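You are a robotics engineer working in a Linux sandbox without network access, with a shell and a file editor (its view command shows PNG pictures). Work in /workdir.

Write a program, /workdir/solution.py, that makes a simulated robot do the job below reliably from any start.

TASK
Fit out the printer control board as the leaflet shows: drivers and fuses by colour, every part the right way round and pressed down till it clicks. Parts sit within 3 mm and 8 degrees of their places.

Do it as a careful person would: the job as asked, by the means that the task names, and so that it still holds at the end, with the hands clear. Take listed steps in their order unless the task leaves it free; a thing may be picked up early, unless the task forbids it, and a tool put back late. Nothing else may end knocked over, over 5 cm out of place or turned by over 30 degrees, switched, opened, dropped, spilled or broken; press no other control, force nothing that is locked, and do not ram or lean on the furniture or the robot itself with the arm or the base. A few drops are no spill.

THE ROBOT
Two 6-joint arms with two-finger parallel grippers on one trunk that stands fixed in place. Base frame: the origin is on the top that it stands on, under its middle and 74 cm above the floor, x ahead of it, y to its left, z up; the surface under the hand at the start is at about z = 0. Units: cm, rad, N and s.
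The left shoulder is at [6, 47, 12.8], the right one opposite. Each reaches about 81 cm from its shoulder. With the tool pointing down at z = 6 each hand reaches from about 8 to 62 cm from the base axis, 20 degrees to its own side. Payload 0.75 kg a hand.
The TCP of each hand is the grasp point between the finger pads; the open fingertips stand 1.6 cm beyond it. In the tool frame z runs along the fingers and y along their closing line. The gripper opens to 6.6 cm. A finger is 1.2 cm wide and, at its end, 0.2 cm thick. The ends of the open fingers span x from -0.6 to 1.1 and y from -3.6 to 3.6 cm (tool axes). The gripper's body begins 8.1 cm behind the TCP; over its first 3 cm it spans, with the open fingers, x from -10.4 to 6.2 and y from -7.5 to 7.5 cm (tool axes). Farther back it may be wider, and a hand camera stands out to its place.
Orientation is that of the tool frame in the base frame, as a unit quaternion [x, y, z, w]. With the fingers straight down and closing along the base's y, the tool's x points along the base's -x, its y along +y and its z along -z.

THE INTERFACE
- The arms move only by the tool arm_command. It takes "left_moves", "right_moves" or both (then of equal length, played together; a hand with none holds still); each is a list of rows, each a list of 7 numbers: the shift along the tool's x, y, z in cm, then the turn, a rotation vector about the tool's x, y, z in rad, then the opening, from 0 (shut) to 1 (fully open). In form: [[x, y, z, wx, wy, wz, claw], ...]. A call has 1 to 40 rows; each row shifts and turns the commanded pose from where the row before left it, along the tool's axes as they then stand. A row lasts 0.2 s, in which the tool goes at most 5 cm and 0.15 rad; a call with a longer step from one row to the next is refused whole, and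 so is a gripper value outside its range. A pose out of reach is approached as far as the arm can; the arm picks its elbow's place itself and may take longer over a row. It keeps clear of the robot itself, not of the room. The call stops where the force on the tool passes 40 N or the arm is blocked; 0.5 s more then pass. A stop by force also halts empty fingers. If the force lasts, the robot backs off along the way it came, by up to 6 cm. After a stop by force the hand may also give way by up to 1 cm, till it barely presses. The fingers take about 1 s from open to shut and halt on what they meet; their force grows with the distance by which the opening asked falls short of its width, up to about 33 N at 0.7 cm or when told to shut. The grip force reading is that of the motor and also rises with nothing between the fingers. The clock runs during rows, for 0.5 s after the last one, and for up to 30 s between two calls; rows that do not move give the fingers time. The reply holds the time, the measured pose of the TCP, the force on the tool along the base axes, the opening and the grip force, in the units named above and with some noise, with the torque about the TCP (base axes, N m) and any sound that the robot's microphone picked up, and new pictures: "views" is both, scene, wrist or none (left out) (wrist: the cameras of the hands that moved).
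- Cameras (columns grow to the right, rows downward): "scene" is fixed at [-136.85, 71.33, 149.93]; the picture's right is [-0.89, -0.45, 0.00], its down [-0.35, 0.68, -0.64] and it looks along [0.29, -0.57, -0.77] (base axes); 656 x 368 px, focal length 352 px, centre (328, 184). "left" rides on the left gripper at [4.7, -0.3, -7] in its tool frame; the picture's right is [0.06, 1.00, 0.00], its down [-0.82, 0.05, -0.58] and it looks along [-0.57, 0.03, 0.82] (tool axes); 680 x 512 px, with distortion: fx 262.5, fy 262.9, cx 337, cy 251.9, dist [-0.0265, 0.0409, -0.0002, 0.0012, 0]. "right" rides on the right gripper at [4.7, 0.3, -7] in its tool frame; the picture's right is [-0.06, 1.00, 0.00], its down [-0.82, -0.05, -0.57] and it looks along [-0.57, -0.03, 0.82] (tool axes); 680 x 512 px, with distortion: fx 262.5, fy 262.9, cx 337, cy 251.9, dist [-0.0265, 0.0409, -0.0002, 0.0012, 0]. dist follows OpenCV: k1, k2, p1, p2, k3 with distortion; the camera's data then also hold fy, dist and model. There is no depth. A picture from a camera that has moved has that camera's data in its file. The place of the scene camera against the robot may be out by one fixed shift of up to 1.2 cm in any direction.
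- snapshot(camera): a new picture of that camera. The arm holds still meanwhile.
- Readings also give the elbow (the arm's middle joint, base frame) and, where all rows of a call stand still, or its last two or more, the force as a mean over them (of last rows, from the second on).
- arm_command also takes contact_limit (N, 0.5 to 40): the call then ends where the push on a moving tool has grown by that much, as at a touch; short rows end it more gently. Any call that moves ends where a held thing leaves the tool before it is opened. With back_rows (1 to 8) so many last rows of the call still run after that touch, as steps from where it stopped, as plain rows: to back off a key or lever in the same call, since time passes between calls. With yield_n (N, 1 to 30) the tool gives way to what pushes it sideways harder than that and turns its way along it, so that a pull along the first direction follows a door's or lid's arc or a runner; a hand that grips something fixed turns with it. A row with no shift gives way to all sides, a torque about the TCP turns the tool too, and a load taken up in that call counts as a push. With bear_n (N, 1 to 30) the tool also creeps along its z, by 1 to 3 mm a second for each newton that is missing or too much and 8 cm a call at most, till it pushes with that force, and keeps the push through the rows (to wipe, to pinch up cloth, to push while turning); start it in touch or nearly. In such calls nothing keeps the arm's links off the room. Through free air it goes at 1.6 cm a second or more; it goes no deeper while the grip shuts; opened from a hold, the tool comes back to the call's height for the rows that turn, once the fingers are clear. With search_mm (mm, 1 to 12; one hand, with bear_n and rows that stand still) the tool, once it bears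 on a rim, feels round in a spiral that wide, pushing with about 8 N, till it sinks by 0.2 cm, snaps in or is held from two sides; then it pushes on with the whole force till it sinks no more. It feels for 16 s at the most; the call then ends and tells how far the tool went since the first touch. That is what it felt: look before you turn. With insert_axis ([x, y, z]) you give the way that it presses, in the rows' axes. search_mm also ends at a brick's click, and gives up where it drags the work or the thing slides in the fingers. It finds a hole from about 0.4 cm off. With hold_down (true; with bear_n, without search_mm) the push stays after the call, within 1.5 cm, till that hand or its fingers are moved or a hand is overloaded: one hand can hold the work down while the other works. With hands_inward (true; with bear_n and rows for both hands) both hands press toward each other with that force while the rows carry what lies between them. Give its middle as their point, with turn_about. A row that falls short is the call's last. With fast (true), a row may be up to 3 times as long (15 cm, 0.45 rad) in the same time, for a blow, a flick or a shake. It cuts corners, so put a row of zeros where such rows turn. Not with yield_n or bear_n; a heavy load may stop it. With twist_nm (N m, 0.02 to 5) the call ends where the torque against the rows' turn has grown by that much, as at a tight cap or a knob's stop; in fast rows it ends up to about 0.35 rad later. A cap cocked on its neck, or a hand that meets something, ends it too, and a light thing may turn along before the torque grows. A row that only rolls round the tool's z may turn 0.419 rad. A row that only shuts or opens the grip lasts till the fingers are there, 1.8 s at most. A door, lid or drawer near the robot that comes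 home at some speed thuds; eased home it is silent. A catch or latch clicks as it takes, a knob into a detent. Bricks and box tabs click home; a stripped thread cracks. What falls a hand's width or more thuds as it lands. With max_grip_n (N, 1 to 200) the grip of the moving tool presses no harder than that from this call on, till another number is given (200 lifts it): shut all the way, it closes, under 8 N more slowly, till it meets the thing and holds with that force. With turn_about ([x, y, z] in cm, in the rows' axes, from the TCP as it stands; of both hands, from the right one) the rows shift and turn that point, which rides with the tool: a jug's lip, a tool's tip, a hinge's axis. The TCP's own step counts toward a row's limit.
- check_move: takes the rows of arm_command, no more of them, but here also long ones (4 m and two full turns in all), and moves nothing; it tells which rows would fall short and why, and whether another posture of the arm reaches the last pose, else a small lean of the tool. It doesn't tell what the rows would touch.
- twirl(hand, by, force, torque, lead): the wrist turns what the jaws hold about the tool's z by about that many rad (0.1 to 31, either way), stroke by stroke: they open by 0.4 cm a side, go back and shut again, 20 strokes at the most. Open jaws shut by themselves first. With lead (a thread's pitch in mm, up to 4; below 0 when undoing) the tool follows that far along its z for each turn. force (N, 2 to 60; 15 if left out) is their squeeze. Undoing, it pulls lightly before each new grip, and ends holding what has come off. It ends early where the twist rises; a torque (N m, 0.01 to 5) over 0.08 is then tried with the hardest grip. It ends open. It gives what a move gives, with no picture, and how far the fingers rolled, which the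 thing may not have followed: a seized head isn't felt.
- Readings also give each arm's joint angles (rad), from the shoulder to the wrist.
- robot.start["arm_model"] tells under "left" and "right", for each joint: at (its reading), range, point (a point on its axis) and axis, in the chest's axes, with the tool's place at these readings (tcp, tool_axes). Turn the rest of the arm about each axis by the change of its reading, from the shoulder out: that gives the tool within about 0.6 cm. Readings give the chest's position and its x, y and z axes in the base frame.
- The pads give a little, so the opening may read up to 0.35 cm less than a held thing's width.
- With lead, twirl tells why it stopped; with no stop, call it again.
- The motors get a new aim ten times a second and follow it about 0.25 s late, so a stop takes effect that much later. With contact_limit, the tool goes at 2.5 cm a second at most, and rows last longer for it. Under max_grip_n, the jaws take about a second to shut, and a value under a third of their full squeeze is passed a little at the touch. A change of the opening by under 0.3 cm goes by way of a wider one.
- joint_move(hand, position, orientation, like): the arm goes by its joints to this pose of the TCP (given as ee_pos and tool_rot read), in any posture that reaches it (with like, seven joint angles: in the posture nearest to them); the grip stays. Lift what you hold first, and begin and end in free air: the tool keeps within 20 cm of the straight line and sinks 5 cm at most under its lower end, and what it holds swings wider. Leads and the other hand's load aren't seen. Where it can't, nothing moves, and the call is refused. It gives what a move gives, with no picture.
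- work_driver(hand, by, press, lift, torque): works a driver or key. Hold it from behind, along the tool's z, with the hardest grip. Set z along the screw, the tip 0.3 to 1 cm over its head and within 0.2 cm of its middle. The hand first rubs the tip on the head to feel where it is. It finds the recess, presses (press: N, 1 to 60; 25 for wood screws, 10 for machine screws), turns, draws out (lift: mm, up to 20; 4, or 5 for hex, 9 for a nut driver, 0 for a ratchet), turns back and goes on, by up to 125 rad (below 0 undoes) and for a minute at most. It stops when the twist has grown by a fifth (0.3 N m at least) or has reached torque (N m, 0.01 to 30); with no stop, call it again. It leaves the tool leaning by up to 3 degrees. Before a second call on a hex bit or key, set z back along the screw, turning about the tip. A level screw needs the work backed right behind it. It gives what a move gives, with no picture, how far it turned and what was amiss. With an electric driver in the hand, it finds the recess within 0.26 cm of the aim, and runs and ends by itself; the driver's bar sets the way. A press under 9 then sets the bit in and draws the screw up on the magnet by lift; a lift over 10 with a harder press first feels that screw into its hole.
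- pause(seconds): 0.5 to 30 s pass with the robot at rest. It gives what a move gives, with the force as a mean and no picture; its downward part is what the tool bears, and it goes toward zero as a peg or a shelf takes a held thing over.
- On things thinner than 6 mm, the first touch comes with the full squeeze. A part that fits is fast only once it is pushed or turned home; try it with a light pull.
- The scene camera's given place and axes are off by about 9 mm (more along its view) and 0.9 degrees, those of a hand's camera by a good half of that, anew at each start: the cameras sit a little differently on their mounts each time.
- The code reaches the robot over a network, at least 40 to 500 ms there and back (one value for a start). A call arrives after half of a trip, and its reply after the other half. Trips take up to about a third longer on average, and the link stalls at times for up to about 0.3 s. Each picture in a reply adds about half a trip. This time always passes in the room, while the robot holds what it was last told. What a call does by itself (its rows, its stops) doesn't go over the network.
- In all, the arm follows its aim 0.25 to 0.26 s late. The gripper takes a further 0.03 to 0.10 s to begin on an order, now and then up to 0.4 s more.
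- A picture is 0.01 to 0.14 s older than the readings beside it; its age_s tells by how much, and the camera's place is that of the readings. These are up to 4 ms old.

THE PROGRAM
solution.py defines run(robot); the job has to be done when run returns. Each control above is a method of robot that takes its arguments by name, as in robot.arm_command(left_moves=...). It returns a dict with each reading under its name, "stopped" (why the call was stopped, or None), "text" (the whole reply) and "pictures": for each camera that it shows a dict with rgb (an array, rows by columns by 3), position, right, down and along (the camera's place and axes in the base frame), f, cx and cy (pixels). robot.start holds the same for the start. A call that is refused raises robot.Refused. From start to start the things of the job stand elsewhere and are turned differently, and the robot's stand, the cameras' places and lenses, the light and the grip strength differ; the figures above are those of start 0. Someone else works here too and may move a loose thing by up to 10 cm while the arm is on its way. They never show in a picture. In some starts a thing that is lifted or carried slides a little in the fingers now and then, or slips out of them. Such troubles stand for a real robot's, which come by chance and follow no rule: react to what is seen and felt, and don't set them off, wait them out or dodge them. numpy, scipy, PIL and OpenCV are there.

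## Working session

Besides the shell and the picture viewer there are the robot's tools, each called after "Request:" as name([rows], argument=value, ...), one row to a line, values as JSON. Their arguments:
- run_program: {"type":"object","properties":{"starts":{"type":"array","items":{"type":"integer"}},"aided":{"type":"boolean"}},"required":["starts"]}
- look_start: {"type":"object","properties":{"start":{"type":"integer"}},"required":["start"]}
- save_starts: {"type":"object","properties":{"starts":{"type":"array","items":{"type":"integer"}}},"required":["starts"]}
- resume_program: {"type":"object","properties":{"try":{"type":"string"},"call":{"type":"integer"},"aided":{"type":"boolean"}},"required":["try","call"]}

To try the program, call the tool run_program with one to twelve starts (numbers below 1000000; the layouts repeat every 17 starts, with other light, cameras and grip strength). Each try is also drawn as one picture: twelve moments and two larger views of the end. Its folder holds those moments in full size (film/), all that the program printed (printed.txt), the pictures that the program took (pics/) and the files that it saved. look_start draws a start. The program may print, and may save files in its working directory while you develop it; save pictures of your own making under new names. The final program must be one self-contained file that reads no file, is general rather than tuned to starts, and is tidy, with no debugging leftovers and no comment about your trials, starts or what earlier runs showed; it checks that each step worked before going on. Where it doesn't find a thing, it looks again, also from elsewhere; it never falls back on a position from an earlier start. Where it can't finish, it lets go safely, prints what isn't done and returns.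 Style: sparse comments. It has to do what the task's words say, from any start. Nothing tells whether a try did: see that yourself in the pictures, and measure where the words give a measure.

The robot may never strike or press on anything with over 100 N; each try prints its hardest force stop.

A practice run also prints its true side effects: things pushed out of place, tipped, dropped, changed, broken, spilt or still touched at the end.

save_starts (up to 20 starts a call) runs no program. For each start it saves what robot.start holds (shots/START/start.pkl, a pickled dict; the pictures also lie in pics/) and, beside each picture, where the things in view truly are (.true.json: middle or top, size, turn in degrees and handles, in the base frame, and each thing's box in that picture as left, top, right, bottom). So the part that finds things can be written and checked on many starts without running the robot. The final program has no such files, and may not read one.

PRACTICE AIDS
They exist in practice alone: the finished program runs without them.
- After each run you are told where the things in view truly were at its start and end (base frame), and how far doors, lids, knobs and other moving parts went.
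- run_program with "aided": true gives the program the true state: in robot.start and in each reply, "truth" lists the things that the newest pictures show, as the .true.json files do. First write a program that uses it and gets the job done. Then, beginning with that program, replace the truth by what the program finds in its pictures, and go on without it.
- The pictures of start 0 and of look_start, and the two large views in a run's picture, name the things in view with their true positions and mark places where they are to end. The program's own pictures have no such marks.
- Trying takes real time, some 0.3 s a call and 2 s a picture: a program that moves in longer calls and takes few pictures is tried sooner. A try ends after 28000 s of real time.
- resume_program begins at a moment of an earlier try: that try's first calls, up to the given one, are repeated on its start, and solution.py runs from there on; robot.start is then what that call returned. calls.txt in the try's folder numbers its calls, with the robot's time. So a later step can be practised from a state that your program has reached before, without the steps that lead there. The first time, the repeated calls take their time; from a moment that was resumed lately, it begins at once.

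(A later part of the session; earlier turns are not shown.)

```bash
cd /workdir; cat src/d_arm.py
```

```text
from c_fit import *

# ---------------------------------------------------------------- the arms
# A hand's frame has the tool's axes and lies between the fingertips.

UPPER_ARM, CRANK, FOREARM, WRIST = np.hypot(5.955, 30), np.arctan2(5.955, 30), 30.0, 19.98
LIMITS = np.array([(-2.9, 2.9), (-1.7, 1.17), (0.5, 3.0), (-2.0, 2.0), (0.3, 2.13), (-2.98, 2.98)])
TIPS = frame((0.37, 0, 1.58))
DOWN = np.diag([-1.0, 1, -1])
OPEN = 6.6
LEVERS = np.array([1, 1, 0.4, 2, 2, 2])
# How far the readings may be out: six joint offsets, the camera's shift and turn, the sag of two joints.
SPREAD = np.r_[np.array([1.2, 0.8, 0.8, 2.6, 1.6, 2.4]) * DEG, 0.33, 0.33, 0.5, [0.007] * 5]
# A finger's sections: distance from the tip, least and most x, least and most y from the pad.
FINGER = np.array([(0, -0.485, 0.485, 0, 0.18), (2.5, -1.385, 0.985, 0.25, 1.265), (5, -2.35, 1.7, 0.5, 2.4),
                   (8, -3.6, 3.6, 0.8, 3.6)])


def facing(yaw, lean=0.0):
    """A hand that points down, its camera looking toward yaw; leaning raises the camera's side."""
    return rot(yaw * Z) @ rot(lean * Y) @ DOWN


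def finger(width, side, backs):
    sections = np.array([np.interp(backs, FINGER[:, 0], column) for column in FINGER.T]).T
    return np.array([[(x, side * (width / 2 + y), -back) for x in (x0, x1) for y in (y0, y1)]
                     for back, x0, x1, y0, y1 in sections])


def slopes_of(function, x):
    here = function(x)
    return np.array([(function(x + 1e-5 * step) - here) / 1e-5 for step in np.eye(len(x))]).T


def eased(count):
    return (1 - np.cos(np.linspace(0, np.pi, int(count) + 1)[1:])) / 2


class Arm:
    def __init__(self, robot, side):
        self.robot, self.side = robot, side
        self.sign = sign = 1 if side == "left" else -1
        self.mirror, self.shoulder = np.array([-sign, 1, 1, -sign, 1, -sign]), np.array([6, 47 * sign, 12.8])
        self.errors, self.guess, self.certainty = np.zeros(14), np.zeros(14), np.diag(SPREAD ** -2)
        self.gain, self.blur = np.ones(3, np.float32), 1.0
        self.aim, self.way, self.bias = None, np.zeros(6), np.zeros(6)
        self.opening, self.load = OPEN, np.zeros((0, 3))
        self.read(robot.start)
        picture = robot.start["pictures"][side]
        axes = Rotation.from_matrix(np.array([picture[key] for key in ("right", "down", "along")]).T)
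        self.mount = inv(self.hand()) @ frame(picture["position"], axes.as_matrix())

    def tool(self, joints):
        q1, q2, q3, q4, q5, q6 = joints * self.mirror
        base = rot(q1 * Z)
        forearm = base @ rot((q2 + q3) * Y)
        R = forearm @ rot(q4 * Z) @ rot(q5 * Y) @ rot(q6 * Z)
        elbow = self.shoulder + UPPER_ARM * base @ (np.sin(q2 + CRANK), 0, np.cos(q2 + CRANK))
        return frame(elbow + FOREARM * forearm[:, 2] + WRIST * R[:, 2], R)

    @staticmethod
    def offsets(joints, errors):
        upper, fore = np.sin(joints[1] + CRANK), np.sin(joints[1] + joints[2])
        return errors[:6] + (0, errors[12] * (0.6 * upper + 0.4 * fore), errors[13] * fore, 0, 0, 0)

    def hand(self, joints=None, errors=None):
        joints, errors = self.joints if joints is None else joints, self.errors if errors is None else errors
        return self.tool(joints + self.offsets(joints, errors)) @ TIPS

    def lens(self, errors=None):
        errors = self.errors if errors is None else errors
        return self.mount @ frame(errors[6:9], rot(errors[9:12]))

    def camera(self, joints, errors=None):
        return self.hand(joints, errors) @ self.lens(errors)

    def reach(self, hand, spare=0.0):
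        """The joint readings that put the hand there, or None."""
        tool = hand @ inv(TIPS)
        wrist = tool[:3, 3] - WRIST * tool[:3, 2] - self.shoulder
        cosine = (wrist @ wrist - UPPER_ARM ** 2 - FOREARM ** 2) / (2 * UPPER_ARM * FOREARM)
        bend, q1 = np.arccos(np.clip(cosine, -1, 1)), np.arctan2(wrist[1], wrist[0])
        upper = np.arctan2(norm(wrist[:2]), wrist[2]) - np.arctan2(np.sin(bend), UPPER_ARM / FOREARM + np.cos(bend))
        R = (rot(q1 * Z) @ rot((upper + bend) * Y)).T @ tool[:3, :3]
        joints = self.mirror * (q1, upper - CRANK, bend + CRANK, np.arctan2(R[1, 2], R[0, 2]),
                                np.arccos(np.clip(R[2, 2], -1, 1)), np.arctan2(R[2, 1], -R[2, 0]))
        joints = joints - self.offsets(joints, self.errors)
        return joints if (LIMITS[:, 0] + spare < joints).all() and (joints < LIMITS[:, 1] - spare).all() else None

    def jacobian(self):
        here = self.hand()
        return slopes_of(lambda joints: gap(self.hand(joints), here), self.joints)

    def read(self, reply):
        self.reply, self.width = reply, reply[self.side + "_width"]
        self.force = np.array(reply[self.side + "_force"])
        joints = np.delete(reply[self.side + "_joint angles"], 2)
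        tool = frame(reply[self.side + "_ee_pos"], Rotation.from_quat(reply[self.side + "_tool_rot"]).as_matrix())
        J = slopes_of(lambda q: gap(self.tool(q), tool), joints)
        noise = np.diag([100.0, 100, 100, 1, 1, 1])
        self.joints = joints + J.T @ np.linalg.solve(J @ J.T + noise, gap(tool, self.tool(joints)))

    @staticmethod
    def friction(joints):
        """The middle and half width of the band by which each joint may stay behind its aim."""
        out = np.sin(joints[1] + CRANK)
        return np.array([[0.3, -11.5 - 15.8 * out, -6, 1.5, -1, -0.4], [2.6, 9 + 7.8 * out, 5.3, 2.7, 3.3, 2]]) / 1000

    def jump(self, joints):
        """Goes by the joints; unlike rows, this leaves no doubt about the motors' aim."""
        self.aim, self.bias = joints + self.friction(joints)[0], np.zeros(6)
        tool = self.tool(self.aim)
        self.read(self.robot.joint_move(hand=self.side, position=tool[:3, 3].tolist(),
                                        orientation=Rotation.from_matrix(tool[:3, :3]).as_quat().tolist(),
                                        like=np.insert(self.aim, 2, 0).tolist()))
        self.learn(np.zeros(6, bool))

    def learn(self, sliding):
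        middle, half = self.friction(self.joints)
        lag = self.aim - self.joints - middle
        self.way = np.where(sliding, self.way, np.clip((lag - self.bias) / half, -1, 1))
        self.bias = lag - self.way * half

    def follow(self, path, opening=None, rest=0, free=True, **options):
        """Takes the joints through a list of readings; tells why the arm stopped early, if it did."""
        self.opening = self.opening if opening is None else opening
        start = last = self.joints
        rows = []
        for joints in path:
            middle, half = self.friction(joints)
            self.way = np.where(abs(joints - last) > 2e-4, np.sign(joints - last), self.way)
            aim = joints + middle + self.bias + self.way * half
            step = inv(self.tool(self.aim)) @ self.tool(aim)
            count = int(max(norm(step[:3, 3]) / 4.95, norm(rotvec(step)) / 0.149)) + 1
            turn = rotvec(step) / count
            rows += [[*rot(-k * turn) @ step[:3, 3] / count, *turn] for k in range(count)]
            self.aim, last = aim, np.where(abs(joints - last) > 2e-4, joints, last)
        rows = [[*map(float, row), float(self.opening / OPEN)] for row in rows + [[0] * 6] * rest]
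        views = options.pop("views", "none")
        while rows:
            now, rows = rows[:40], rows[40:]
            self.read(self.robot.arm_command(**{self.side + "_moves": now}, views="none" if rows else views, **options))
            if self.reply["stopped"]:
                self.aim, self.way, self.bias = self.joints + self.friction(self.joints)[0], np.zeros(6), np.zeros(6)
                return self.reply["stopped"]
        if free:
            self.learn((self.joints - start) * self.way > 1e-3)
        return None

    def line(self, goal, start=None, stride=1.5):
        """The joint readings along a straight way of the hand, as far as it is in reach."""
        start = self.hand() if start is None else start
        way = gap(goal, start)
        count = 1 + 1.6 * max(norm(way[:3]) / stride, norm(way[3:]) / 0.12)
        path = [self.reach(nudge(start, way * part), -0.02) for part in eased(count)]
        return list(itertools.takewhile(lambda joints: joints is not None, path))

    def sweep(self, stops):
        """The joint readings, a row apart, along even turns of the joints from stop to stop."""
        fine = np.vstack([stops[0], *(np.linspace(a, b, 9)[1:] for a, b in zip(stops, stops[1:]))])
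        tools = [self.tool(joints) for joints in fine]
        ways = [gap(a, b) for a, b in zip(tools, tools[1:])]
        rows = np.cumsum([0] + [max(norm(way[:3]) / 3.6, norm(way[3:]) / 0.125, 1e-6) for way in ways])
        count = int(rows[-1]) + 4
        pace = np.minimum(np.minimum(0.4 * np.arange(1, count + 1), 0.12 * np.arange(count, 0, -1) ** 1.8), 1)
        return list(np.array([np.interp(np.cumsum(pace) / pace.sum() * rows[-1], rows, joint) for joint in fine.T]).T)

    def trim(self, goal):
        """The small step toward a pose that is surest, given that a joint which turns back has play."""
        J, miss = self.jacobian() * LEVERS[:, None], gap(goal, self.hand()) * LEVERS
        play, options = self.friction(self.joints)[1], []
        for used in map(np.array, itertools.product((0, 1), repeat=6)):
            step = np.linalg.solve((J * used).T @ (J * used) + 0.5 * np.eye(6), (J * used).T @ miss)
            doubt = used * (3e-4 + 0.2 * play * abs(np.sign(step) - self.way))
            options.append((((miss - J @ step) ** 2).sum() + ((J * doubt) ** 2).sum(), step))
        return self.joints + min(options, key=lambda option: option[0])[1]

    def settle(self, goal, tolerance, opening=None):
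        """Goes straight to a pose in free air and corrects what friction leaves; tells how far off it ends."""
        stopped = self.follow(self.line(goal), opening, rest=1)
        for left in range(4, -1, -1):
            miss = norm(gap(goal, self.hand()) * LEVERS)
            note("settle", miss=gap(goal, self.hand()), left=left, bias=self.bias, way=self.way)  # DEV
            if stopped or miss < tolerance or not left:
                return miss
            stopped = self.follow([self.trim(goal)], rest=1)

    def view(self):
        view = View(self.reply["pictures"][self.side])
        view.arm, view.joints, view.opening = self, self.joints, self.width
        return self.develop(view)

    def develop(self, view):
        view.rgb *= self.gain
        view.blur, view.clear = self.blur, view.inside.copy()
        for side, (backs, margin) in itertools.product((-1, 1), (((0, 2.5), 2), ((2.5, 5), 4), ((5, 8), 6))):
            view.blank(view.clear, carry(inv(self.lens()), finger(view.opening, side, backs).reshape(-1, 3)), margin)
        return view

    def learn_camera(self, views):
        """Takes the colour cast from the mat, and the blur and the camera's place from the open fingers."""
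        pixels = np.vstack([smooth(view.rgb, 2)[:240:4, ::4].reshape(-1, 3) for view in views]) + 1
        red, blue = np.log(pixels[:, ::2] / pixels[:, 1:2]).T
        mat = pixels[(-0.3 < red) & (red < -0.05) & (-0.2 < blue) & (blue < 0.1) & (red + blue < -0.1)]
        self.gain = MAT / np.median(mat[mat[:, 1] > 0.7 * np.percentile(mat[:, 1], 80)], 0)
        green = np.sort([view.rgb[..., 1] for view in views], 0)[-2] * self.gain[1]
        calm, square = cv2.medianBlur(green, 5), np.ones((9, 9))
        light = np.maximum(smooth(cv2.dilate(calm, square), 1), 90)
        dark = np.minimum(smooth(cv2.erode(calm, square), 1), 45)
        shade = (green - dark) / (light - dark)
        fine = cv2.resize(shade, None, fx=3, fy=3, interpolation=cv2.INTER_CUBIC)
        labels = cv2.connectedComponents((fine < 0.5).astype(np.uint8))[1]
        fingers = (np.isin(labels, labels[len(labels) * 2 // 3]) & (labels > 0)).astype(np.uint8)
        inner, outer = (cv2.distanceTransform(mask, cv2.DIST_L2, 0) for mask in (fingers, 1 - fingers))
        distance = smooth(np.where(fingers, 0.5 - inner, outer - 0.5).astype(np.float32) / 3, 3)
        outline = []
        for tip, root in (finger(OPEN, side, (0, 2.5)) for side in (-1, 1)):
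            for a, b, count in ((tip[3], root[3], 14), (tip[2], tip[0], 10), (tip[0], root[0], 14)):
                outline += list(np.linspace(a, b, count)[1:-1])

        def drawn(errors):
            return views[0].project(carry(inv(self.lens(errors)), np.array(outline))).T[::-1]

        def misses(errors):
            return map_coordinates(distance, 3 * drawn(errors) + 1, float, 1, "nearest") / 0.5

        for turn in range(16):
            prior = np.diag(SPREAD ** -2 * np.r_[[1] * 9, [1e4 if turn < 8 else 1] * 3, 1, 1])
            miss, J = misses(self.errors), slopes_of(misses, self.errors)
            weighted = J.T / np.sqrt(1 + miss ** 2)
            self.certainty = weighted @ J + prior
            self.errors = self.errors - np.linalg.solve(self.certainty, weighted @ miss + prior @ self.errors)
        self.guess = self.errors
        steepness = np.median(map_coordinates(3 * np.hypot(*np.gradient(fine)), 3 * drawn(self.errors) + 1, order=1))
        self.blur = float(np.clip(0.4 / steepness, 0.6, 2))
        for view in views:
            self.develop(view)
```

```bash
cd /workdir; cat src/e_board.py src/f_space.py src/g_scene.py src/h_plan.py
```

```text
from d_arm import *

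# ---------------------------------------------------------------- the board, which also calibrates the arms


class Board:
    def __init__(self, arms):
        self.arms, self.place, self.sightings = arms, None, []
        self.shapes = dict(SOCKETS)

    @property
    def pose(self):
        return on_table(*self.place)

    @staticmethod
    def seek(view, middle, span, steps):
        """The place on a grid at which the coloured sockets show best, and how well."""
        small = cv2.resize(view.rgb, None, fx=0.5, fy=0.5, interpolation=cv2.INTER_AREA)
        camera = view.arm.camera(view.joints)
        x, y, yaw = (g.ravel() for g in np.meshgrid(*np.linspace(middle - span, middle + span, steps).T))
        score, maps = 0, {}
        for shape in SOCKETS.values():
            colour, (px, py, _) = shape.colours[-1], shape.boxes[-1].mean(0)
            if colour != "mirror":
                if colour not in maps:
                    spots = likeness(small, colour) * view.clear[::2, ::2]
                    maps[colour] = np.pad(np.sqrt(smooth(spots, 52 / (camera[2, 3] - 2))), 1)
                points = np.c_[x + px * np.cos(yaw) - py * np.sin(yaw), y + px * np.sin(yaw) + py * np.cos(yaw), 0 * x + 1.9]
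                pixels = np.rint(view.project(carry(inv(camera), points)) / 2 + 0.75).astype(int)
                u, v = np.clip(pixels, 0, np.add(small.shape[1::-1], 1)).T
                score = score + maps[colour][v, u]
        best = score.argmax()
        return score[best], np.array([x[best], y[best], yaw[best]])

    def sight(self, view, place, reaches, slack):
        """Fits the board in one picture, starting from a place, and keeps the result if it is sound."""
        T = guess = inv(view.arm.camera(view.joints)) @ on_table(*place)
        prior = np.diag((slack * np.array([1, 1, 1, 0.06, 0.06, 0.06])) ** -2)
        shapes = [*self.shapes.values(), *CHIPS]
        for reach in reaches:
            T, agreeing = pull_in(view, shapes, T, prior, reach)
        if agreeing < 6:
            return None
        T, H = refine(view, shapes, T, prior, guess, rounds=12)
        doubt = inv(H + 0.01 * prior) + np.diag([0.05] * 3 + [0.002] * 3) ** 2
        self.sightings.append((view.arm, view.joints, T, inv(np.linalg.cholesky(doubt))))
        return T

    def calibrate(self, rounds=3):
        """Finds the board's place and both arms' errors from all sightings; tells how many of them fit."""
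        count = len(SPREAD)
        for _ in range(rounds):
            misses, J = np.zeros((len(self.sightings), 6)), np.zeros((len(self.sightings), 6, 3 + 2 * count))
            for k, (arm, joints, T, root) in enumerate(self.sightings):
                def miss(x):
                    return root @ gap(T, inv(arm.camera(joints, x[3:])) @ on_table(*x[:3]))

                own = np.r_[0:3, 3 + count * self.arms.index(arm) + np.arange(count)]
                misses[k], J[k][:, own] = miss(np.r_[self.place, arm.errors]), slopes_of(miss, np.r_[self.place, arm.errors])
            prior = block_diag(1e-3 * np.eye(3), *(arm.certainty for arm in self.arms))
            pull = prior @ np.concatenate([np.zeros(3), *(arm.errors - arm.guess for arm in self.arms)])
            weight = np.ones(len(J))
            for _ in range(12):
                weighted = J * weight[:, None, None]
                step = -np.linalg.solve(np.einsum("kij,kil->jl", weighted, J) + prior,
                                        np.einsum("kij,ki->j", weighted, misses) + pull)
                weight = 1 / (1 + ((misses + J @ step) ** 2).sum(1) / 25)
            self.place = self.place + step[:3]
            for arm, change in zip(self.arms, step[3:].reshape(2, -1)):
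                arm.errors = arm.errors + change
        self.weight = weight
        return min(sum(w > 0.35 for w, sighting in zip(weight, self.sightings) if sighting[0] is arm) for arm in self.arms)

    def locate(self, views):
        found = [self.seek(view, np.array([28, -5, -90 * DEG]), np.array([13, 14, 40 * DEG]), 48) for view in views]
        self.place = np.median([place for _, place in sorted(found, key=lambda f: -f[0])[:3]], 0)

    def measure(self, views):
        self.sightings = []
        for view in views:
            score, place = self.seek(view, self.place, np.array([4.5, 4.5, 11 * DEG]), 34)
            if score > 2:
                self.sight(view, place, (30, 15, 6), 1.0)
        self.calibrate()
        self.sightings = []
        for view in views:
            self.sight(view, self.place, (10, 5), 0.3)
        return self.calibrate()
from e_board import *

# ---------------------------------------------------------------- free space and ways through it

# Balls (x, y, z, radius) that cover the gripper's rail, camera, bracket and wrist.
BODY = np.array([(x, y, -9.2, 0.8) for x in (-2.1, 1.4) for y in np.linspace(-7.3, 7.3, 9)]
                + [(x, y, z, 0.8) for x, z in ((3.5, -9), (5, -8.5), (5.7, -9.6)) for y in (-0.9, 0.9)]
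                + [(x, y, z, 1.2) for x, z in ((-5, -10.3), (-7.3, -10.5), (-9.4, -11), (-10.7, -13), (-11, -15.5))
                   for y in (-2.6, 0, 2.6)]
                + [(0, y, -11.5, 2.2) for y in (-6, 6)] + [(0, 0, z, 5.2) for z in (-15, -19, -23)])


@functools.lru_cache
def hand_balls(width):
    rings = np.vstack([finger(width, side, (0, 0.4, 0.9, 1.5, 2.2, 3, 4, 5.2, 6.8)) for side in (-1, 1)])
    points = np.vstack([rings.reshape(-1, 3), ((rings[:, :2] + rings[:, 2:]) / 2).reshape(-1, 3)])
    return np.vstack([np.c_[points, -0.05 * points[:, 2]], BODY])


class Space:
    """Obstacles as boxes, each a frame with its least and most corner."""

    def __init__(self, boxes):
        self.axes = np.array([T[:3, :3] for T, _, _ in boxes])
        self.middles = np.array([carry(T, np.add(lo, hi) / 2) for T, lo, hi in boxes])
        self.halves = np.array([np.subtract(hi, lo) / 2 for _, lo, hi in boxes])

    def distances(self, points, which=slice(None)):
        beyond = abs((points - self.middles[which, None]) @ self.axes[which]) - self.halves[which, None]
        return norm(np.maximum(beyond, 0), axis=2) + np.minimum(beyond.max(2), 0)

    def room(self, T, balls, enough=3.0):
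        """How far balls that ride with a frame stay from the nearest obstacle."""
        points = carry(T, balls[:, :3])
        extent = (abs(self.axes) @ self.halves[..., None])[..., 0] + enough
        near = (abs(points - self.middles[:, None]) < extent[:, None] + balls[:, 3:]).all(2)
        boxes, used = near.any(1), near.any(0)
        return (self.distances(points[used], boxes) - balls[used, 3]).min(initial=enough)


def lifted(arm, joints, height, righting):
    """Joint readings that bring a hand up to a height, upright by a share, and in as far as it must come."""
    hand = arm.hand(joints)
    inward = (np.array([24, 22 * arm.sign, 0]) - hand[:3, 3]) * (1, 1, 0)
    for pull in 0.35 * righting + np.arange(0, 0.6, 0.03):
        shift = pull * inward + max(height - hand[2, 3], 0) * Z
        found = arm.reach(nudge(hand, np.r_[shift, righting * np.cross(Z, hand[:3, 2])]))
        if found is not None and abs(found - joints).max() < 2:
            return found
    return joints - 0.02 * max(height - hand[2, 3], 0) * np.eye(6)[1]


def route(arm, goal, space, opening):
    """The lowest way to the goal that keeps the hand and its load well clear."""
    balls = np.vstack([hand_balls(arm.width), hand_balls(opening), np.c_[arm.load, np.zeros(len(arm.load))]])
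    ends = [arm.hand(joints) for joints in (arm.joints, goal)]
    rooms, tips = np.array([space.room(end, balls) for end in ends]), np.array(ends)[:, :3, 3]
    best = (-np.inf, [])
    for height, righting in ((0, 0), (5, 0), (8, 0), (11, 0), (10, 0.4), (14, 0.7), (19, 1)):
        path = arm.sweep([arm.joints, *(lifted(arm, joints, height, righting) for joints in (arm.joints, goal)), goal])
        hands = [arm.hand(q) for a, b in zip([arm.joints] + path, path) for q in ((a + b) / 2, b)]
        spare = min(space.room(hand, balls) - min(2, *(rooms - 0.3 + 0.2 * norm(tips - hand[:3, 3], axis=1)))
                    for hand in hands)
        best = max(best, (spare, path), key=lambda option: option[0])
        if spare >= 0:
            break
    return best[1]
from f_space import *
from g_scene import *

# ---------------------------------------------------------------- choosing a grasp

TIP_CORNERS = np.array([(-0.485, 0, 0), (0.485, 0, 0)])


@functools.lru_cache
def grasps(kind):
    """Ways to hold a part, in families of one width and direction: (width, hands in the part's frame, costs)."""
    shape, families = kind.shape, []
    for axis in (0, 1):
        across, width = 1 - axis, float(shape.size[axis])
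        outer = shape.boxes[shape.boxes[:, 1, axis] > shape.hi[axis] - 0.05]
        face = np.zeros((3600, 3))
        face[:, [across, 2]] = (np.indices((60, 60)).reshape(2, -1).T + 0.5) / 60
        face = (shape.lo + face * shape.size) * (1 - np.eye(3)[axis])
        inside = (outer[:, None, 0] < face) & (face < outer[:, None, 1])
        face = face[inside[..., [across, 2]].all(2).any(0)]
        for sign, tilt in itertools.product((1, -1), np.arange(-180, 180, 7.5) * DEG):
            closing = sign * np.eye(3)[axis]
            along = rot(tilt * closing) @ -Z
            R = np.c_[np.cross(closing, along), closing, along]
            x, _, z = (face @ R).T
            tips = np.array([(x.mean() + side, 0, z.min() + depth) for side in (0, -0.25, 0.25, -0.5, 0.5)
                             for depth in (0.2, 0.27, 0.34, 0.42, 0.5, 0.6, 0.7, 0.8, 0.9, 1.05, 1.2, 1.5)])
            back, aside = tips[:, 2:] - z, x - tips[:, :1]
            touch = (back > 0) & (aside > -0.485 - 0.36 * back) & (aside < 0.485 + 0.2 * back)
            area = touch.sum(1) * shape.size[across] * shape.size[2] / 3600
            off_axis = abs(touch @ face[:, across]) / (touch.sum(1) + 1)
            costs = 1 / np.sqrt(np.minimum(area, 1.2) + 1e-3) + 1.5 * off_axis + 0.15 * back.max(1)
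            costs += 2 * np.maximum(back.min(1) - 0.25, 0) + 0.3 * abs(tips[:, 0] - x.mean())
            order = [k for k in np.argsort(costs) if area[k] > 0.03]
            if order:
                families.append((width, np.array([frame(R @ tips[k], R) for k in order]), costs[order]))
    return families


def strain(arm, hand, usual):
    """A cost for a slanted hand and for joints near their ends; infinite out of reach."""
    slant = np.arccos(np.clip(-hand[2, 2], -1, 1)) / DEG
    joints = arm.reach(hand, 0.04) if slant < 62 else None
    if joints is None or arm.reach(raised(hand, 3), 0.02) is None:
        return np.inf
    return (slant / usual) ** 2 + 0.5 * np.exp(-abs(joints[:, None] - LIMITS) / 0.2).sum()


def squeeze(space, hand, width, plays):
    """A cost for how tight it is where the open hand comes straight down, and the opening that suits best."""
    options = []
    for play in plays:
        balls, room = hand_balls(width + 2 * play), 0.4
        for height in (0, 0.5, 1.2, 2.4):
            room = min(room, space.room(raised(hand, height), balls, 0.4))
            if room < 0.03:
                break
        else:
            options.append((0.1 / (room + 0.05) + 0.12 / play, width + 2 * play))
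            if room > 0.39:
                break
    return min(options, default=(np.inf, width))


def plan_move(arms, kind, start, goals, space, below=np.inf, penalty=lambda arm, grasp: 0):
    """The cheapest arm and grasp that take a part from its pose to one of the goals, or None."""
    options = []
    for (width, hands, costs), arm in itertools.product(grasps(kind), arms):
        first = strain(arm, start @ hands[0], 50) + penalty(arm, hands[0])
        for goal in goals if first < below else ():
            both = first + strain(arm, goal @ hands[0], 35)
            if both < below:
                tips = np.c_[np.vstack([TIP_CORNERS + side * width / 2 * Y for side in (-1, 1)]), np.ones(4)]
                low = np.minimum(*((end[2] @ hands @ tips.T).min(1) for end in (start, goal)))
                options += [(both + cost, arm, width, hand, goal) for hand, cost in zip(hands[low > 0.03], costs[low > 0.03])]
    best = None
    for cost, arm, width, hand, goal in sorted(options, key=lambda option: option[0]):
        if cost + 0.9 >= below:
            break
        taking, wide = squeeze(space, start @ hand, width, (0.55, 0.35, 0.2))
        if cost + taking + 0.45 < below:
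            leaving, loose = squeeze(space, goal @ hand, width, (0.4, 0.2))
            if cost + taking + leaving < below:
                below = cost + taking + leaving
                best = SimpleNamespace(cost=below, arm=arm, grasp=hand, width=width, wide=wide, loose=loose, goal=goal)
    return best
```

```bash
cd /workdir; cat dev/build.py dev/hooks.py dev/x0.py dev/x2.py dev/replay.py
```

```text
import sys,glob,re
mods=sorted(glob.glob('/workdir/src/[a-z]_*.py'))
names=[m.split('/')[-1][:-3] for m in mods]
out=[]
for f in mods+sys.argv[1:]:
    s=open(f).read()
    s=re.sub(r'^from (%s|hooks) import \*\n+'%'|'.join(names),'',s,flags=re.M)
    if len(sys.argv)==1: s=re.sub(r'^.*# DEV\n','',s,flags=re.M)
    out.append(s.rstrip('\n'))
open('/workdir/solution.py','w').write('\n\n\n'.join(out)+'\n')
compile(open('/workdir/solution.py').read(),'s','exec')
import pickle, time, traceback
np.set_printoptions(precision=2, suppress=True, linewidth=200)
LOG = []


def note(tag, **data):
    LOG[-1].setdefault("notes", []).append((tag, data))


def pack(reply):
    e = dict(reply)
    e["pictures"] = {k: dict(v, rgb=cv2.imencode('.jpg', np.asarray(v['rgb'])[..., ::-1], [1, 96, cv2.IMWRITE_JPEG_SAMPLING_FACTOR, cv2.IMWRITE_JPEG_SAMPLING_FACTOR_444])[1]) for k, v in reply.get("pictures", {}).items()}
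    return e


class Recorder:
    def __init__(self, robot):
        self.robot, self.start, self.Refused = robot, robot.start, robot.Refused
        LOG.append(dict(pack(robot.start), call="start", args={}))

    def __getattr__(self, name):
        def call(**args):
            t = time.time()
            reply = getattr(self.robot, name)(**args)
            LOG.append(dict(pack(reply), call=name, args=args, real=time.time() - t))
            return reply
        return call


def recorded(job):
    def run(robot):
        t, c = time.time(), time.process_time()
        try:
            job(Recorder(robot))
        except Exception:
            print(traceback.format_exc()[-900:])
        finally:
            pickle.dump(LOG, open("log.pkl", "wb"))
            print("calls", len(LOG), "pics", sum(len(e["pictures"]) for e in LOG), "real %.0f cpu %.0f" % (time.time() - t, time.process_time() - c))
    return run
from f_space import *
from hooks import *
cv2.setNumThreads(1)
FIXED = [(np.eye(4), (-50, -99, -5), (99, 99, 0)), (np.eye(4), (-9, -6.5, 0), (4.5, 6.5, 40)),
         (np.eye(4), (-8, 39, 0), (13, 55, 18)), (np.eye(4), (-8, -55, 0), (13, -39, 18))]
SURVEY = {"left": [(37, 28), (37, 17), (37, 6), (17, 6), (17, 17), (19, 26)],
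          "right": [(37, -42), (37, -31), (37, -20), (37, -9), (16, -9), (14, -20), (16, -29), (24, -41)]}
TRUTH = {}
def truth():
    for e in LOG:
        for t in e.get('truth', []):
            key = t['name'] if t['name'] != 'heat sink' else 'heat sink %d %d' % tuple(np.round(t['centre'][:2]))
            TRUTH[key] = t
    return TRUTH
def space(skip=None):
    boxes = list(FIXED)
    for k, t in TRUTH.items():
        if k == skip or 'size' not in t: continue
        s = np.array(t['size']) / 2; T = frame(t['centre'], rot(t['yaw'] * DEG * Z))
        if 'leaflet' in k: boxes.append((T @ frame((0, -s[1], -s[2]), rot(-27 * DEG * X)), (-21, 0, 0), (21, 10, 30)))
        else: boxes.append((T, -s, s) if t['tilt'] < 10 else (T, [-s.max()] * 3, [s.max()] * 3))
    if board.place is not None: boxes.append((board.pose, (-11, -7, 0), (11, 7, 2.6)))
    return Space(boxes)
def go(arm, q, opening=OPEN, look=True):
    if arm.follow(route(arm, q, space(), opening), opening, rest=1, views='wrist' if look else 'none'): print('STOP', arm.reply['stopped'])
    if look:
        note('view', side=arm.side, joints=arm.joints); return arm.view()
def park(arm): return arm.reach(frame((27, 36 * arm.sign, 20), facing(-arm.sign * 60 * DEG)))
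def aimed(point, R, spot): return frame(point - R @ spot, R)
def startup(robot):
    global board, arms
    arms = [Arm(robot, s) for s in ('left', 'right')]; board = Board(arms); views = []
    for a in arms: a.jump(park(a))
    for a in arms:
        vs = [go(a, a.reach(frame((x, y, 15.5), facing(-a.sign * 90 * DEG)))) for x, y in SURVEY[a.side]]
        a.learn_camera(vs); vs = [v for v, (x, y) in zip(vs, SURVEY[a.side]) if abs(y) < 21]
        board.locate(vs)
        for yaw, lean, roll in ((-90, -25, 0), (-10, 0, -15), (-160, -10, 15)):
            R = rot(roll * a.sign * DEG * X * 0) @ facing(yaw * a.sign * DEG, lean * DEG) @ rot(roll * a.sign * DEG * -X)
            q = a.reach(aimed(board.pose[:3, 3] + (0, 3 * a.sign, 2), R, np.array([2.5, 0, 8])))
            if q is None: print('no', a.side, yaw, lean, roll)
            else: vs.append(go(a, q))
        views += vs; go(a, park(a), look=False)
    k = board.measure(views); print('board', board.place * [1, 1, 57.3], k, board.weight.round(1))
    note('calib', place=board.place, arms={a.side: dict(errors=a.errors, gain=a.gain, blur=a.blur, mount=a.mount) for a in arms})
    truth()
import sys
NAMES={'motor driver':'driver','wide terminal plug':'wide plug','narrow terminal plug':'narrow plug','radio module':'radio','memory stick':'stick','memory card':'card'}
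def kind_of(name):
    for a,b in NAMES.items(): name=name.replace(a,b)
    return KINDS.get(name)
RESTS=[np.eye(3),rot(np.pi*X),rot(np.pi/2*X),rot(-np.pi/2*X),rot(np.pi/2*Y),rot(-np.pi/2*Y)]
PARTS=[]
def space(skip=None):
    boxes = list(FIXED)
    for k, t in TRUTH.items():
        if 'size' not in t or kind_of(t['name']): continue
        s = np.array(t['size']) / 2; T = frame(t['centre'], rot(t['yaw'] * DEG * Z))
        if 'leaflet' in k: boxes.append((T @ frame((0, -s[1], -s[2]), rot(-27 * DEG * X)), (-21, 0, 0), (21, 10, 30)))
        elif k in ('driver holder','fuse holder'): boxes += [(raised(T,-s[2]),*b) for b in HOLDERS[k[0]=='f'].boxes]
        else: boxes.append((T, -s, s))
    if board.place is not None:
        boxes += [(board.pose,*b) for b in [((-11,-7,0),(11,7,.7)),((-10,-6.2,0),(10,6.2,PCB))]+[b for s in [*SOCKETS.values(),CAPACITORS] for b in s.boxes]]
    boxes += [(p.pose,p.kind.shape.lo,p.kind.shape.hi) for p in PARTS if p is not skip and not p.held]
    return Space(boxes)
def seat_of(name):
    if name.startswith('sink'): return frame((DRIVER_X[name[5:]],3.4,PCB+.76))
    return frame((*SOCKETS[name].middle[:2],PCB))
def snap(arm):
    arm.follow([],rest=1,views='wrist'); note('view',side=arm.side,joints=arm.joints); return arm.view()
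def track(view,kind,T,doubt,reach):
    fg=1-likeness(view.rgb,kind.colour) if kind.colour!='black' else None
    t=T; f=slide(view,kind.shape,T,reach) if reach else None
    if f: t=nudge(T,np.r_[f[0]/view.focal*carry(T,kind.shape.middle)[2],0,0,0,0])
    for s in(1,0): t,H=refine(view,[kind.shape],t,inv(doubt),T,soften=s,foreign=fg)
    return t,(f[2] if f else 0)
def tr(name,near):
    c=[t for t in LOG[-1].get('truth',[]) if kind_of(t['name']) is name]
    if not c: return None
    t=min(c,key=lambda t:norm(t['centre']-near)); return t['centre'],t['yaw'],t['tilt'],t['foot_top_z']
def extra(arm): return {k:v for k,v in arm.reply.items() if not k.startswith(('left','right','chest','text','truth','pictures','time')) and v}
def mm(g): return (g*[10,10,10,57,57,57]).round(1)
def job(robot):
    startup(robot)
    for k,t in TRUTH.items():
        kind=kind_of(t['name'])
        if kind:
            R=rot(t['yaw']*DEG*Z)@(rot(np.pi/2*Y) if t['tilt']>60 else np.eye(3)); PARTS.append(SimpleNamespace(kind=kind,t=t,held=False,done=False,pose=frame(t['centre']-R@kind.shape.middle,R)))
    import os; n=int(os.getcwd().split('start')[-1]); last=None
    for name in TODO[n]:
        kind=KINDS['heat sink' if name.startswith('sink') else name]; shape=kind.shape
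        c=[p for p in PARTS if p.kind is kind and not p.done]
        if not c: print(name,'not in truth'); continue
        part=max(c,key=lambda p:p.pose[1,3]); t=part.t; c=np.array(t['centre']); print('==',name,t['centre'],t['tilt'])
        arm=arms[int(c[1]<-2)]
        def use(arm):
            nonlocal last
            if last is not None and last is not arm: go(last,park(last),look=False)
            last=arm
        use(arm)
        for again in range(2):
            for yaw,d in itertools.product((-70,-20,-120),(2.5,4)):
                T=aimed(c,facing(yaw*arm.sign*DEG),np.array([.5,0,d+shape.size[2]/2-.7])); q=arm.reach(T)
                if q is not None and space().room(T,hand_balls(OPEN))>.7: break
            v=go(arm,q); cam=arm.camera(v.joints)
            u=[u for u in LOG[-1]['truth'] if u['name']==t['name']]
            if u: t=min(u,key=lambda u:norm(u['centre']-c))
            if norm(t['centre']-c)<1: break
            c=np.array(t['centre']); print('moved',c)
        if t['tilt']<5: Rs=[rot(t['yaw']*DEG*Z)]
        elif t['tilt']>80: Rs=[rot((t['yaw']+a)*DEG*Z)@R for a in(0,90,180,270) for R in RESTS if abs(R[2,2]-np.cos(t['tilt']*DEG))<.3]
        else: Rs=[rot(t['tilt']*DEG*rot(a*Z)@X)@rot(t['yaw']*DEG*Z) for a in np.arange(0,6.2,.4)]
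        T=max([inv(cam)@frame(c-R@shape.middle,R) for R in Rs],key=lambda T:(slide(v,shape,T,22)or(0,0,0))[2])
        T,f=track(v,kind,T,doubt_about(T[:3,3],T,cam[:3,:3].T,(.5,.5,.1),(.05,.05,.1)),22); part.pose=cam@T; note('fit',kind=kind.name,T=T)
        seat=seat_of(name)
        plan=plan_move(arms,kind,part.pose,[board.pose@seat@u for u in kind.turns],space(part))
        if plan is None: print('no plan'); continue
        arm=plan.arm; use(arm); G=plan.grasp; print(arm.side,'cost %.1f'%plan.cost,'tip',G[:3,3],'dir',G[:3,2],'w',plan.width,plan.wide,plan.loose)
        v=go(arm,arm.reach(raised(part.pose@G,2.2)),plan.wide); cam=arm.camera(v.joints); T=inv(cam)@part.pose
        T,f=track(v,kind,T,doubt_about(T[:3,3],T,cam[:3,:3].T,(.15,.15,.05),(.015,.015,.03)),8 if name!='card' else 0); print('pre',mm(gap(cam@T,part.pose)),'%.2f'%f); part.pose=cam@T; note('fit',kind=kind.name,T=T)
        m=arm.settle(part.pose@G,.06); held=inv(arm.hand())@part.pose
        arm.follow([],0,rest=1,free=False); print('grip miss %.2f'%m,arm.width,arm.reply[arm.side+'_gripper_force'],mm(gap(arm.hand(),part.pose@G)),extra(arm))
        ideal=inv(G); held=nudge(ideal,gap(held,ideal)*(1,0,1,0,1,0)); part.held=True; arm.load=carry(held,shape.corners)
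        arm.follow(arm.line(raised(arm.hand(),2.5)),rest=1,views='wrist'); note('view',side=arm.side,joints=arm.joints); v=arm.view(); L=inv(arm.lens())
        def inhand(v,held):
            T=L@held; T,f=track(v,kind,T,doubt_about(L[:3,3],T,L[:3,:3],(.12,.03,.08),(.015,.05,.015)),0); note('fit',kind=kind.name,T=T); return inv(L)@T
        h1=inhand(v,held); print('inhand',mm(gap(h1,held)),arm.width,extra(arm),tr(kind,arm.hand()[:3,3])); held=h1
        if arm.width<plan.width-.4: print('lost'); part.done=True; continue
        turn=inv(board.pose)@plan.goal
        q=arm.reach(raised(plan.goal,kind.depth+1.6)@inv(held))
        arm.follow(route(arm,q,space(),0)+arm.line(raised(plan.goal,kind.depth+.6)@inv(held),arm.hand(q)),rest=1,views='wrist'); note('view',side=arm.side,joints=arm.joints); v=arm.view()
        h2=inhand(v,held); print('hover',mm(gap(h2,held)),extra(arm)); held=h2
        v.blank(v.clear,carry(L@held,shape.corners),3); cam=arm.camera(v.joints); T=inv(cam)@board.pose
        T,H=refine(v,[*board.shapes.values(),*CHIPS],T,inv(doubt_about(L[:3,3],T,np.eye(3),.15,.006)),T); goal=cam@T@turn; print('board',mm(gap(goal,plan.goal))); note('board',T=T)
        m=arm.settle(raised(goal,kind.depth+.15)@inv(held),.04)
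        def state(tag): print(tag,mm(gap(arm.hand()@held,goal)),arm.force,arm.width,extra(arm))
        state('above')
        arm.follow(arm.line(raised(goal,-.05)@inv(held),stride=.4),rest=1,free=False); state('down')
        for n_ in (8,16,25):
            if 'click' in arm.reply['text']: break
            arm.follow([],rest=5,free=False,bear_n=n_); state('bear%d'%n_)
        print(arm.reply['text'].split('chest axes')[1][60:].strip()[:300])
        arm.follow([],plan.loose,rest=1,free=False); state('open')
        arm.read(robot.arm_command(**{arm.side+'_moves':[[*map(float,arm.hand()[2,:3]*1.0),0,0,0,plan.loose/OPEN]]*4}))
        arm.jump(arm.reach(raised(goal,3)@inv(held))); v=snap(arm); cam=arm.camera(v.joints); T=inv(cam)@goal
        T,f=track(v,kind,T,doubt_about(T[:3,3],T,np.eye(3),.3,.1),0); note('fit',kind=kind.name,T=T); print('end',mm(gap(cam@T,goal)),tr(kind,goal[:3,3]),carry(goal,shape.middle))
        part.held=False; part.done=True; part.pose=plan.goal; arm.load=np.zeros((0,3)); board.shapes.pop(name,None)
TODO={0:['purple driver','sink purple','stick','card','blue fuse'],2:['red driver','sink red','radio','relay'],4:['brown fuse','red fuse','wide plug','narrow plug'],12:['purple driver','radio','blue fuse','relay']}
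run = recorded(job)
from calib import *
from d_arm import *
class Fake:
    def __init__(s,start): s.start=start
def dec(e): return dict(e,pictures={k:dict(p,rgb=img(e,k)) for k,p in e['pictures'].items()})
def arm_views(L,side,tags=('survey',)):
    es=[dec(e) for e in L if e['side']==side and e['tag'] in tags]
    a=Arm(Fake(es[0]),side); vs=[]
    for e in es: a.read(e); v=a.view(); v.e=e; vs.append(v)
    a.learn_camera(vs); return a,vs
def notes(e,tag): return [d for t,d in e.get('notes',[]) if t==tag]
class Run:
    def __init__(s,f):
        s.L=L=load(f); s.arms={k:Arm(Fake(L[0]),k) for k in('left','right')}
        c=[d for e in L for d in notes(e,'calib')][-1]; s.place=c['place']; s.B=on_table(*s.place)
        for k,a in s.arms.items(): a.__dict__.update(c['arms'][k])
    def view(s,i):
        e=dec(s.L[i]); a=s.arms[[k for k in e['pictures'] if k!='scene'][0]]; a.read(e); v=a.view(); v.cam=a.camera(v.joints); v.e=e; v.i=i; return v
    def tagged(s,tag): return [(i,d) for i,e in enumerate(s.L) for d in notes(e,tag)]
def crop(v,p,r=48,size=190,gam=.75):
    x,y=v.project(carry(inv(v.cam),np.array(p,float))).astype(int)
    return cv2.resize(np.clip(255*(v.patch(v.rgb,x-r,y-r,x+r,y+r)/215)**gam,0,255).astype(np.uint8),(size,size),interpolation=cv2.INTER_CUBIC)
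def fitpic(v,shape,T,r=55,scale=2,gain=1.3,more=()):
    x,y=v.project(carry(T,shape.middle)); x=np.clip(x,r,680-r); y=np.clip(y,r,512-r)
    im=np.clip(v.patch(v.rgb,int(x-r),int(y-r),int(x+r),int(y+r))*gain,0,255).astype(np.uint8); im=cv2.resize(im,None,fx=scale,fy=scale,interpolation=cv2.INTER_CUBIC)
    win=(int(x-r),int(y-r),int(x-r)+2*r,int(y-r)+2*r); im=im[:2*r*scale,:2*r*scale]
    for s,t in [(shape,T),*more]:
        g=s.group[s.draw(v,t,win,scale)][:im.shape[0],:im.shape[1]]; e=(g!=np.roll(g,1,0))|(g!=np.roll(g,1,1)); im[e]=(im[e]*.4+np.array([255,0,255])*.6).astype(np.uint8)
    return im
```

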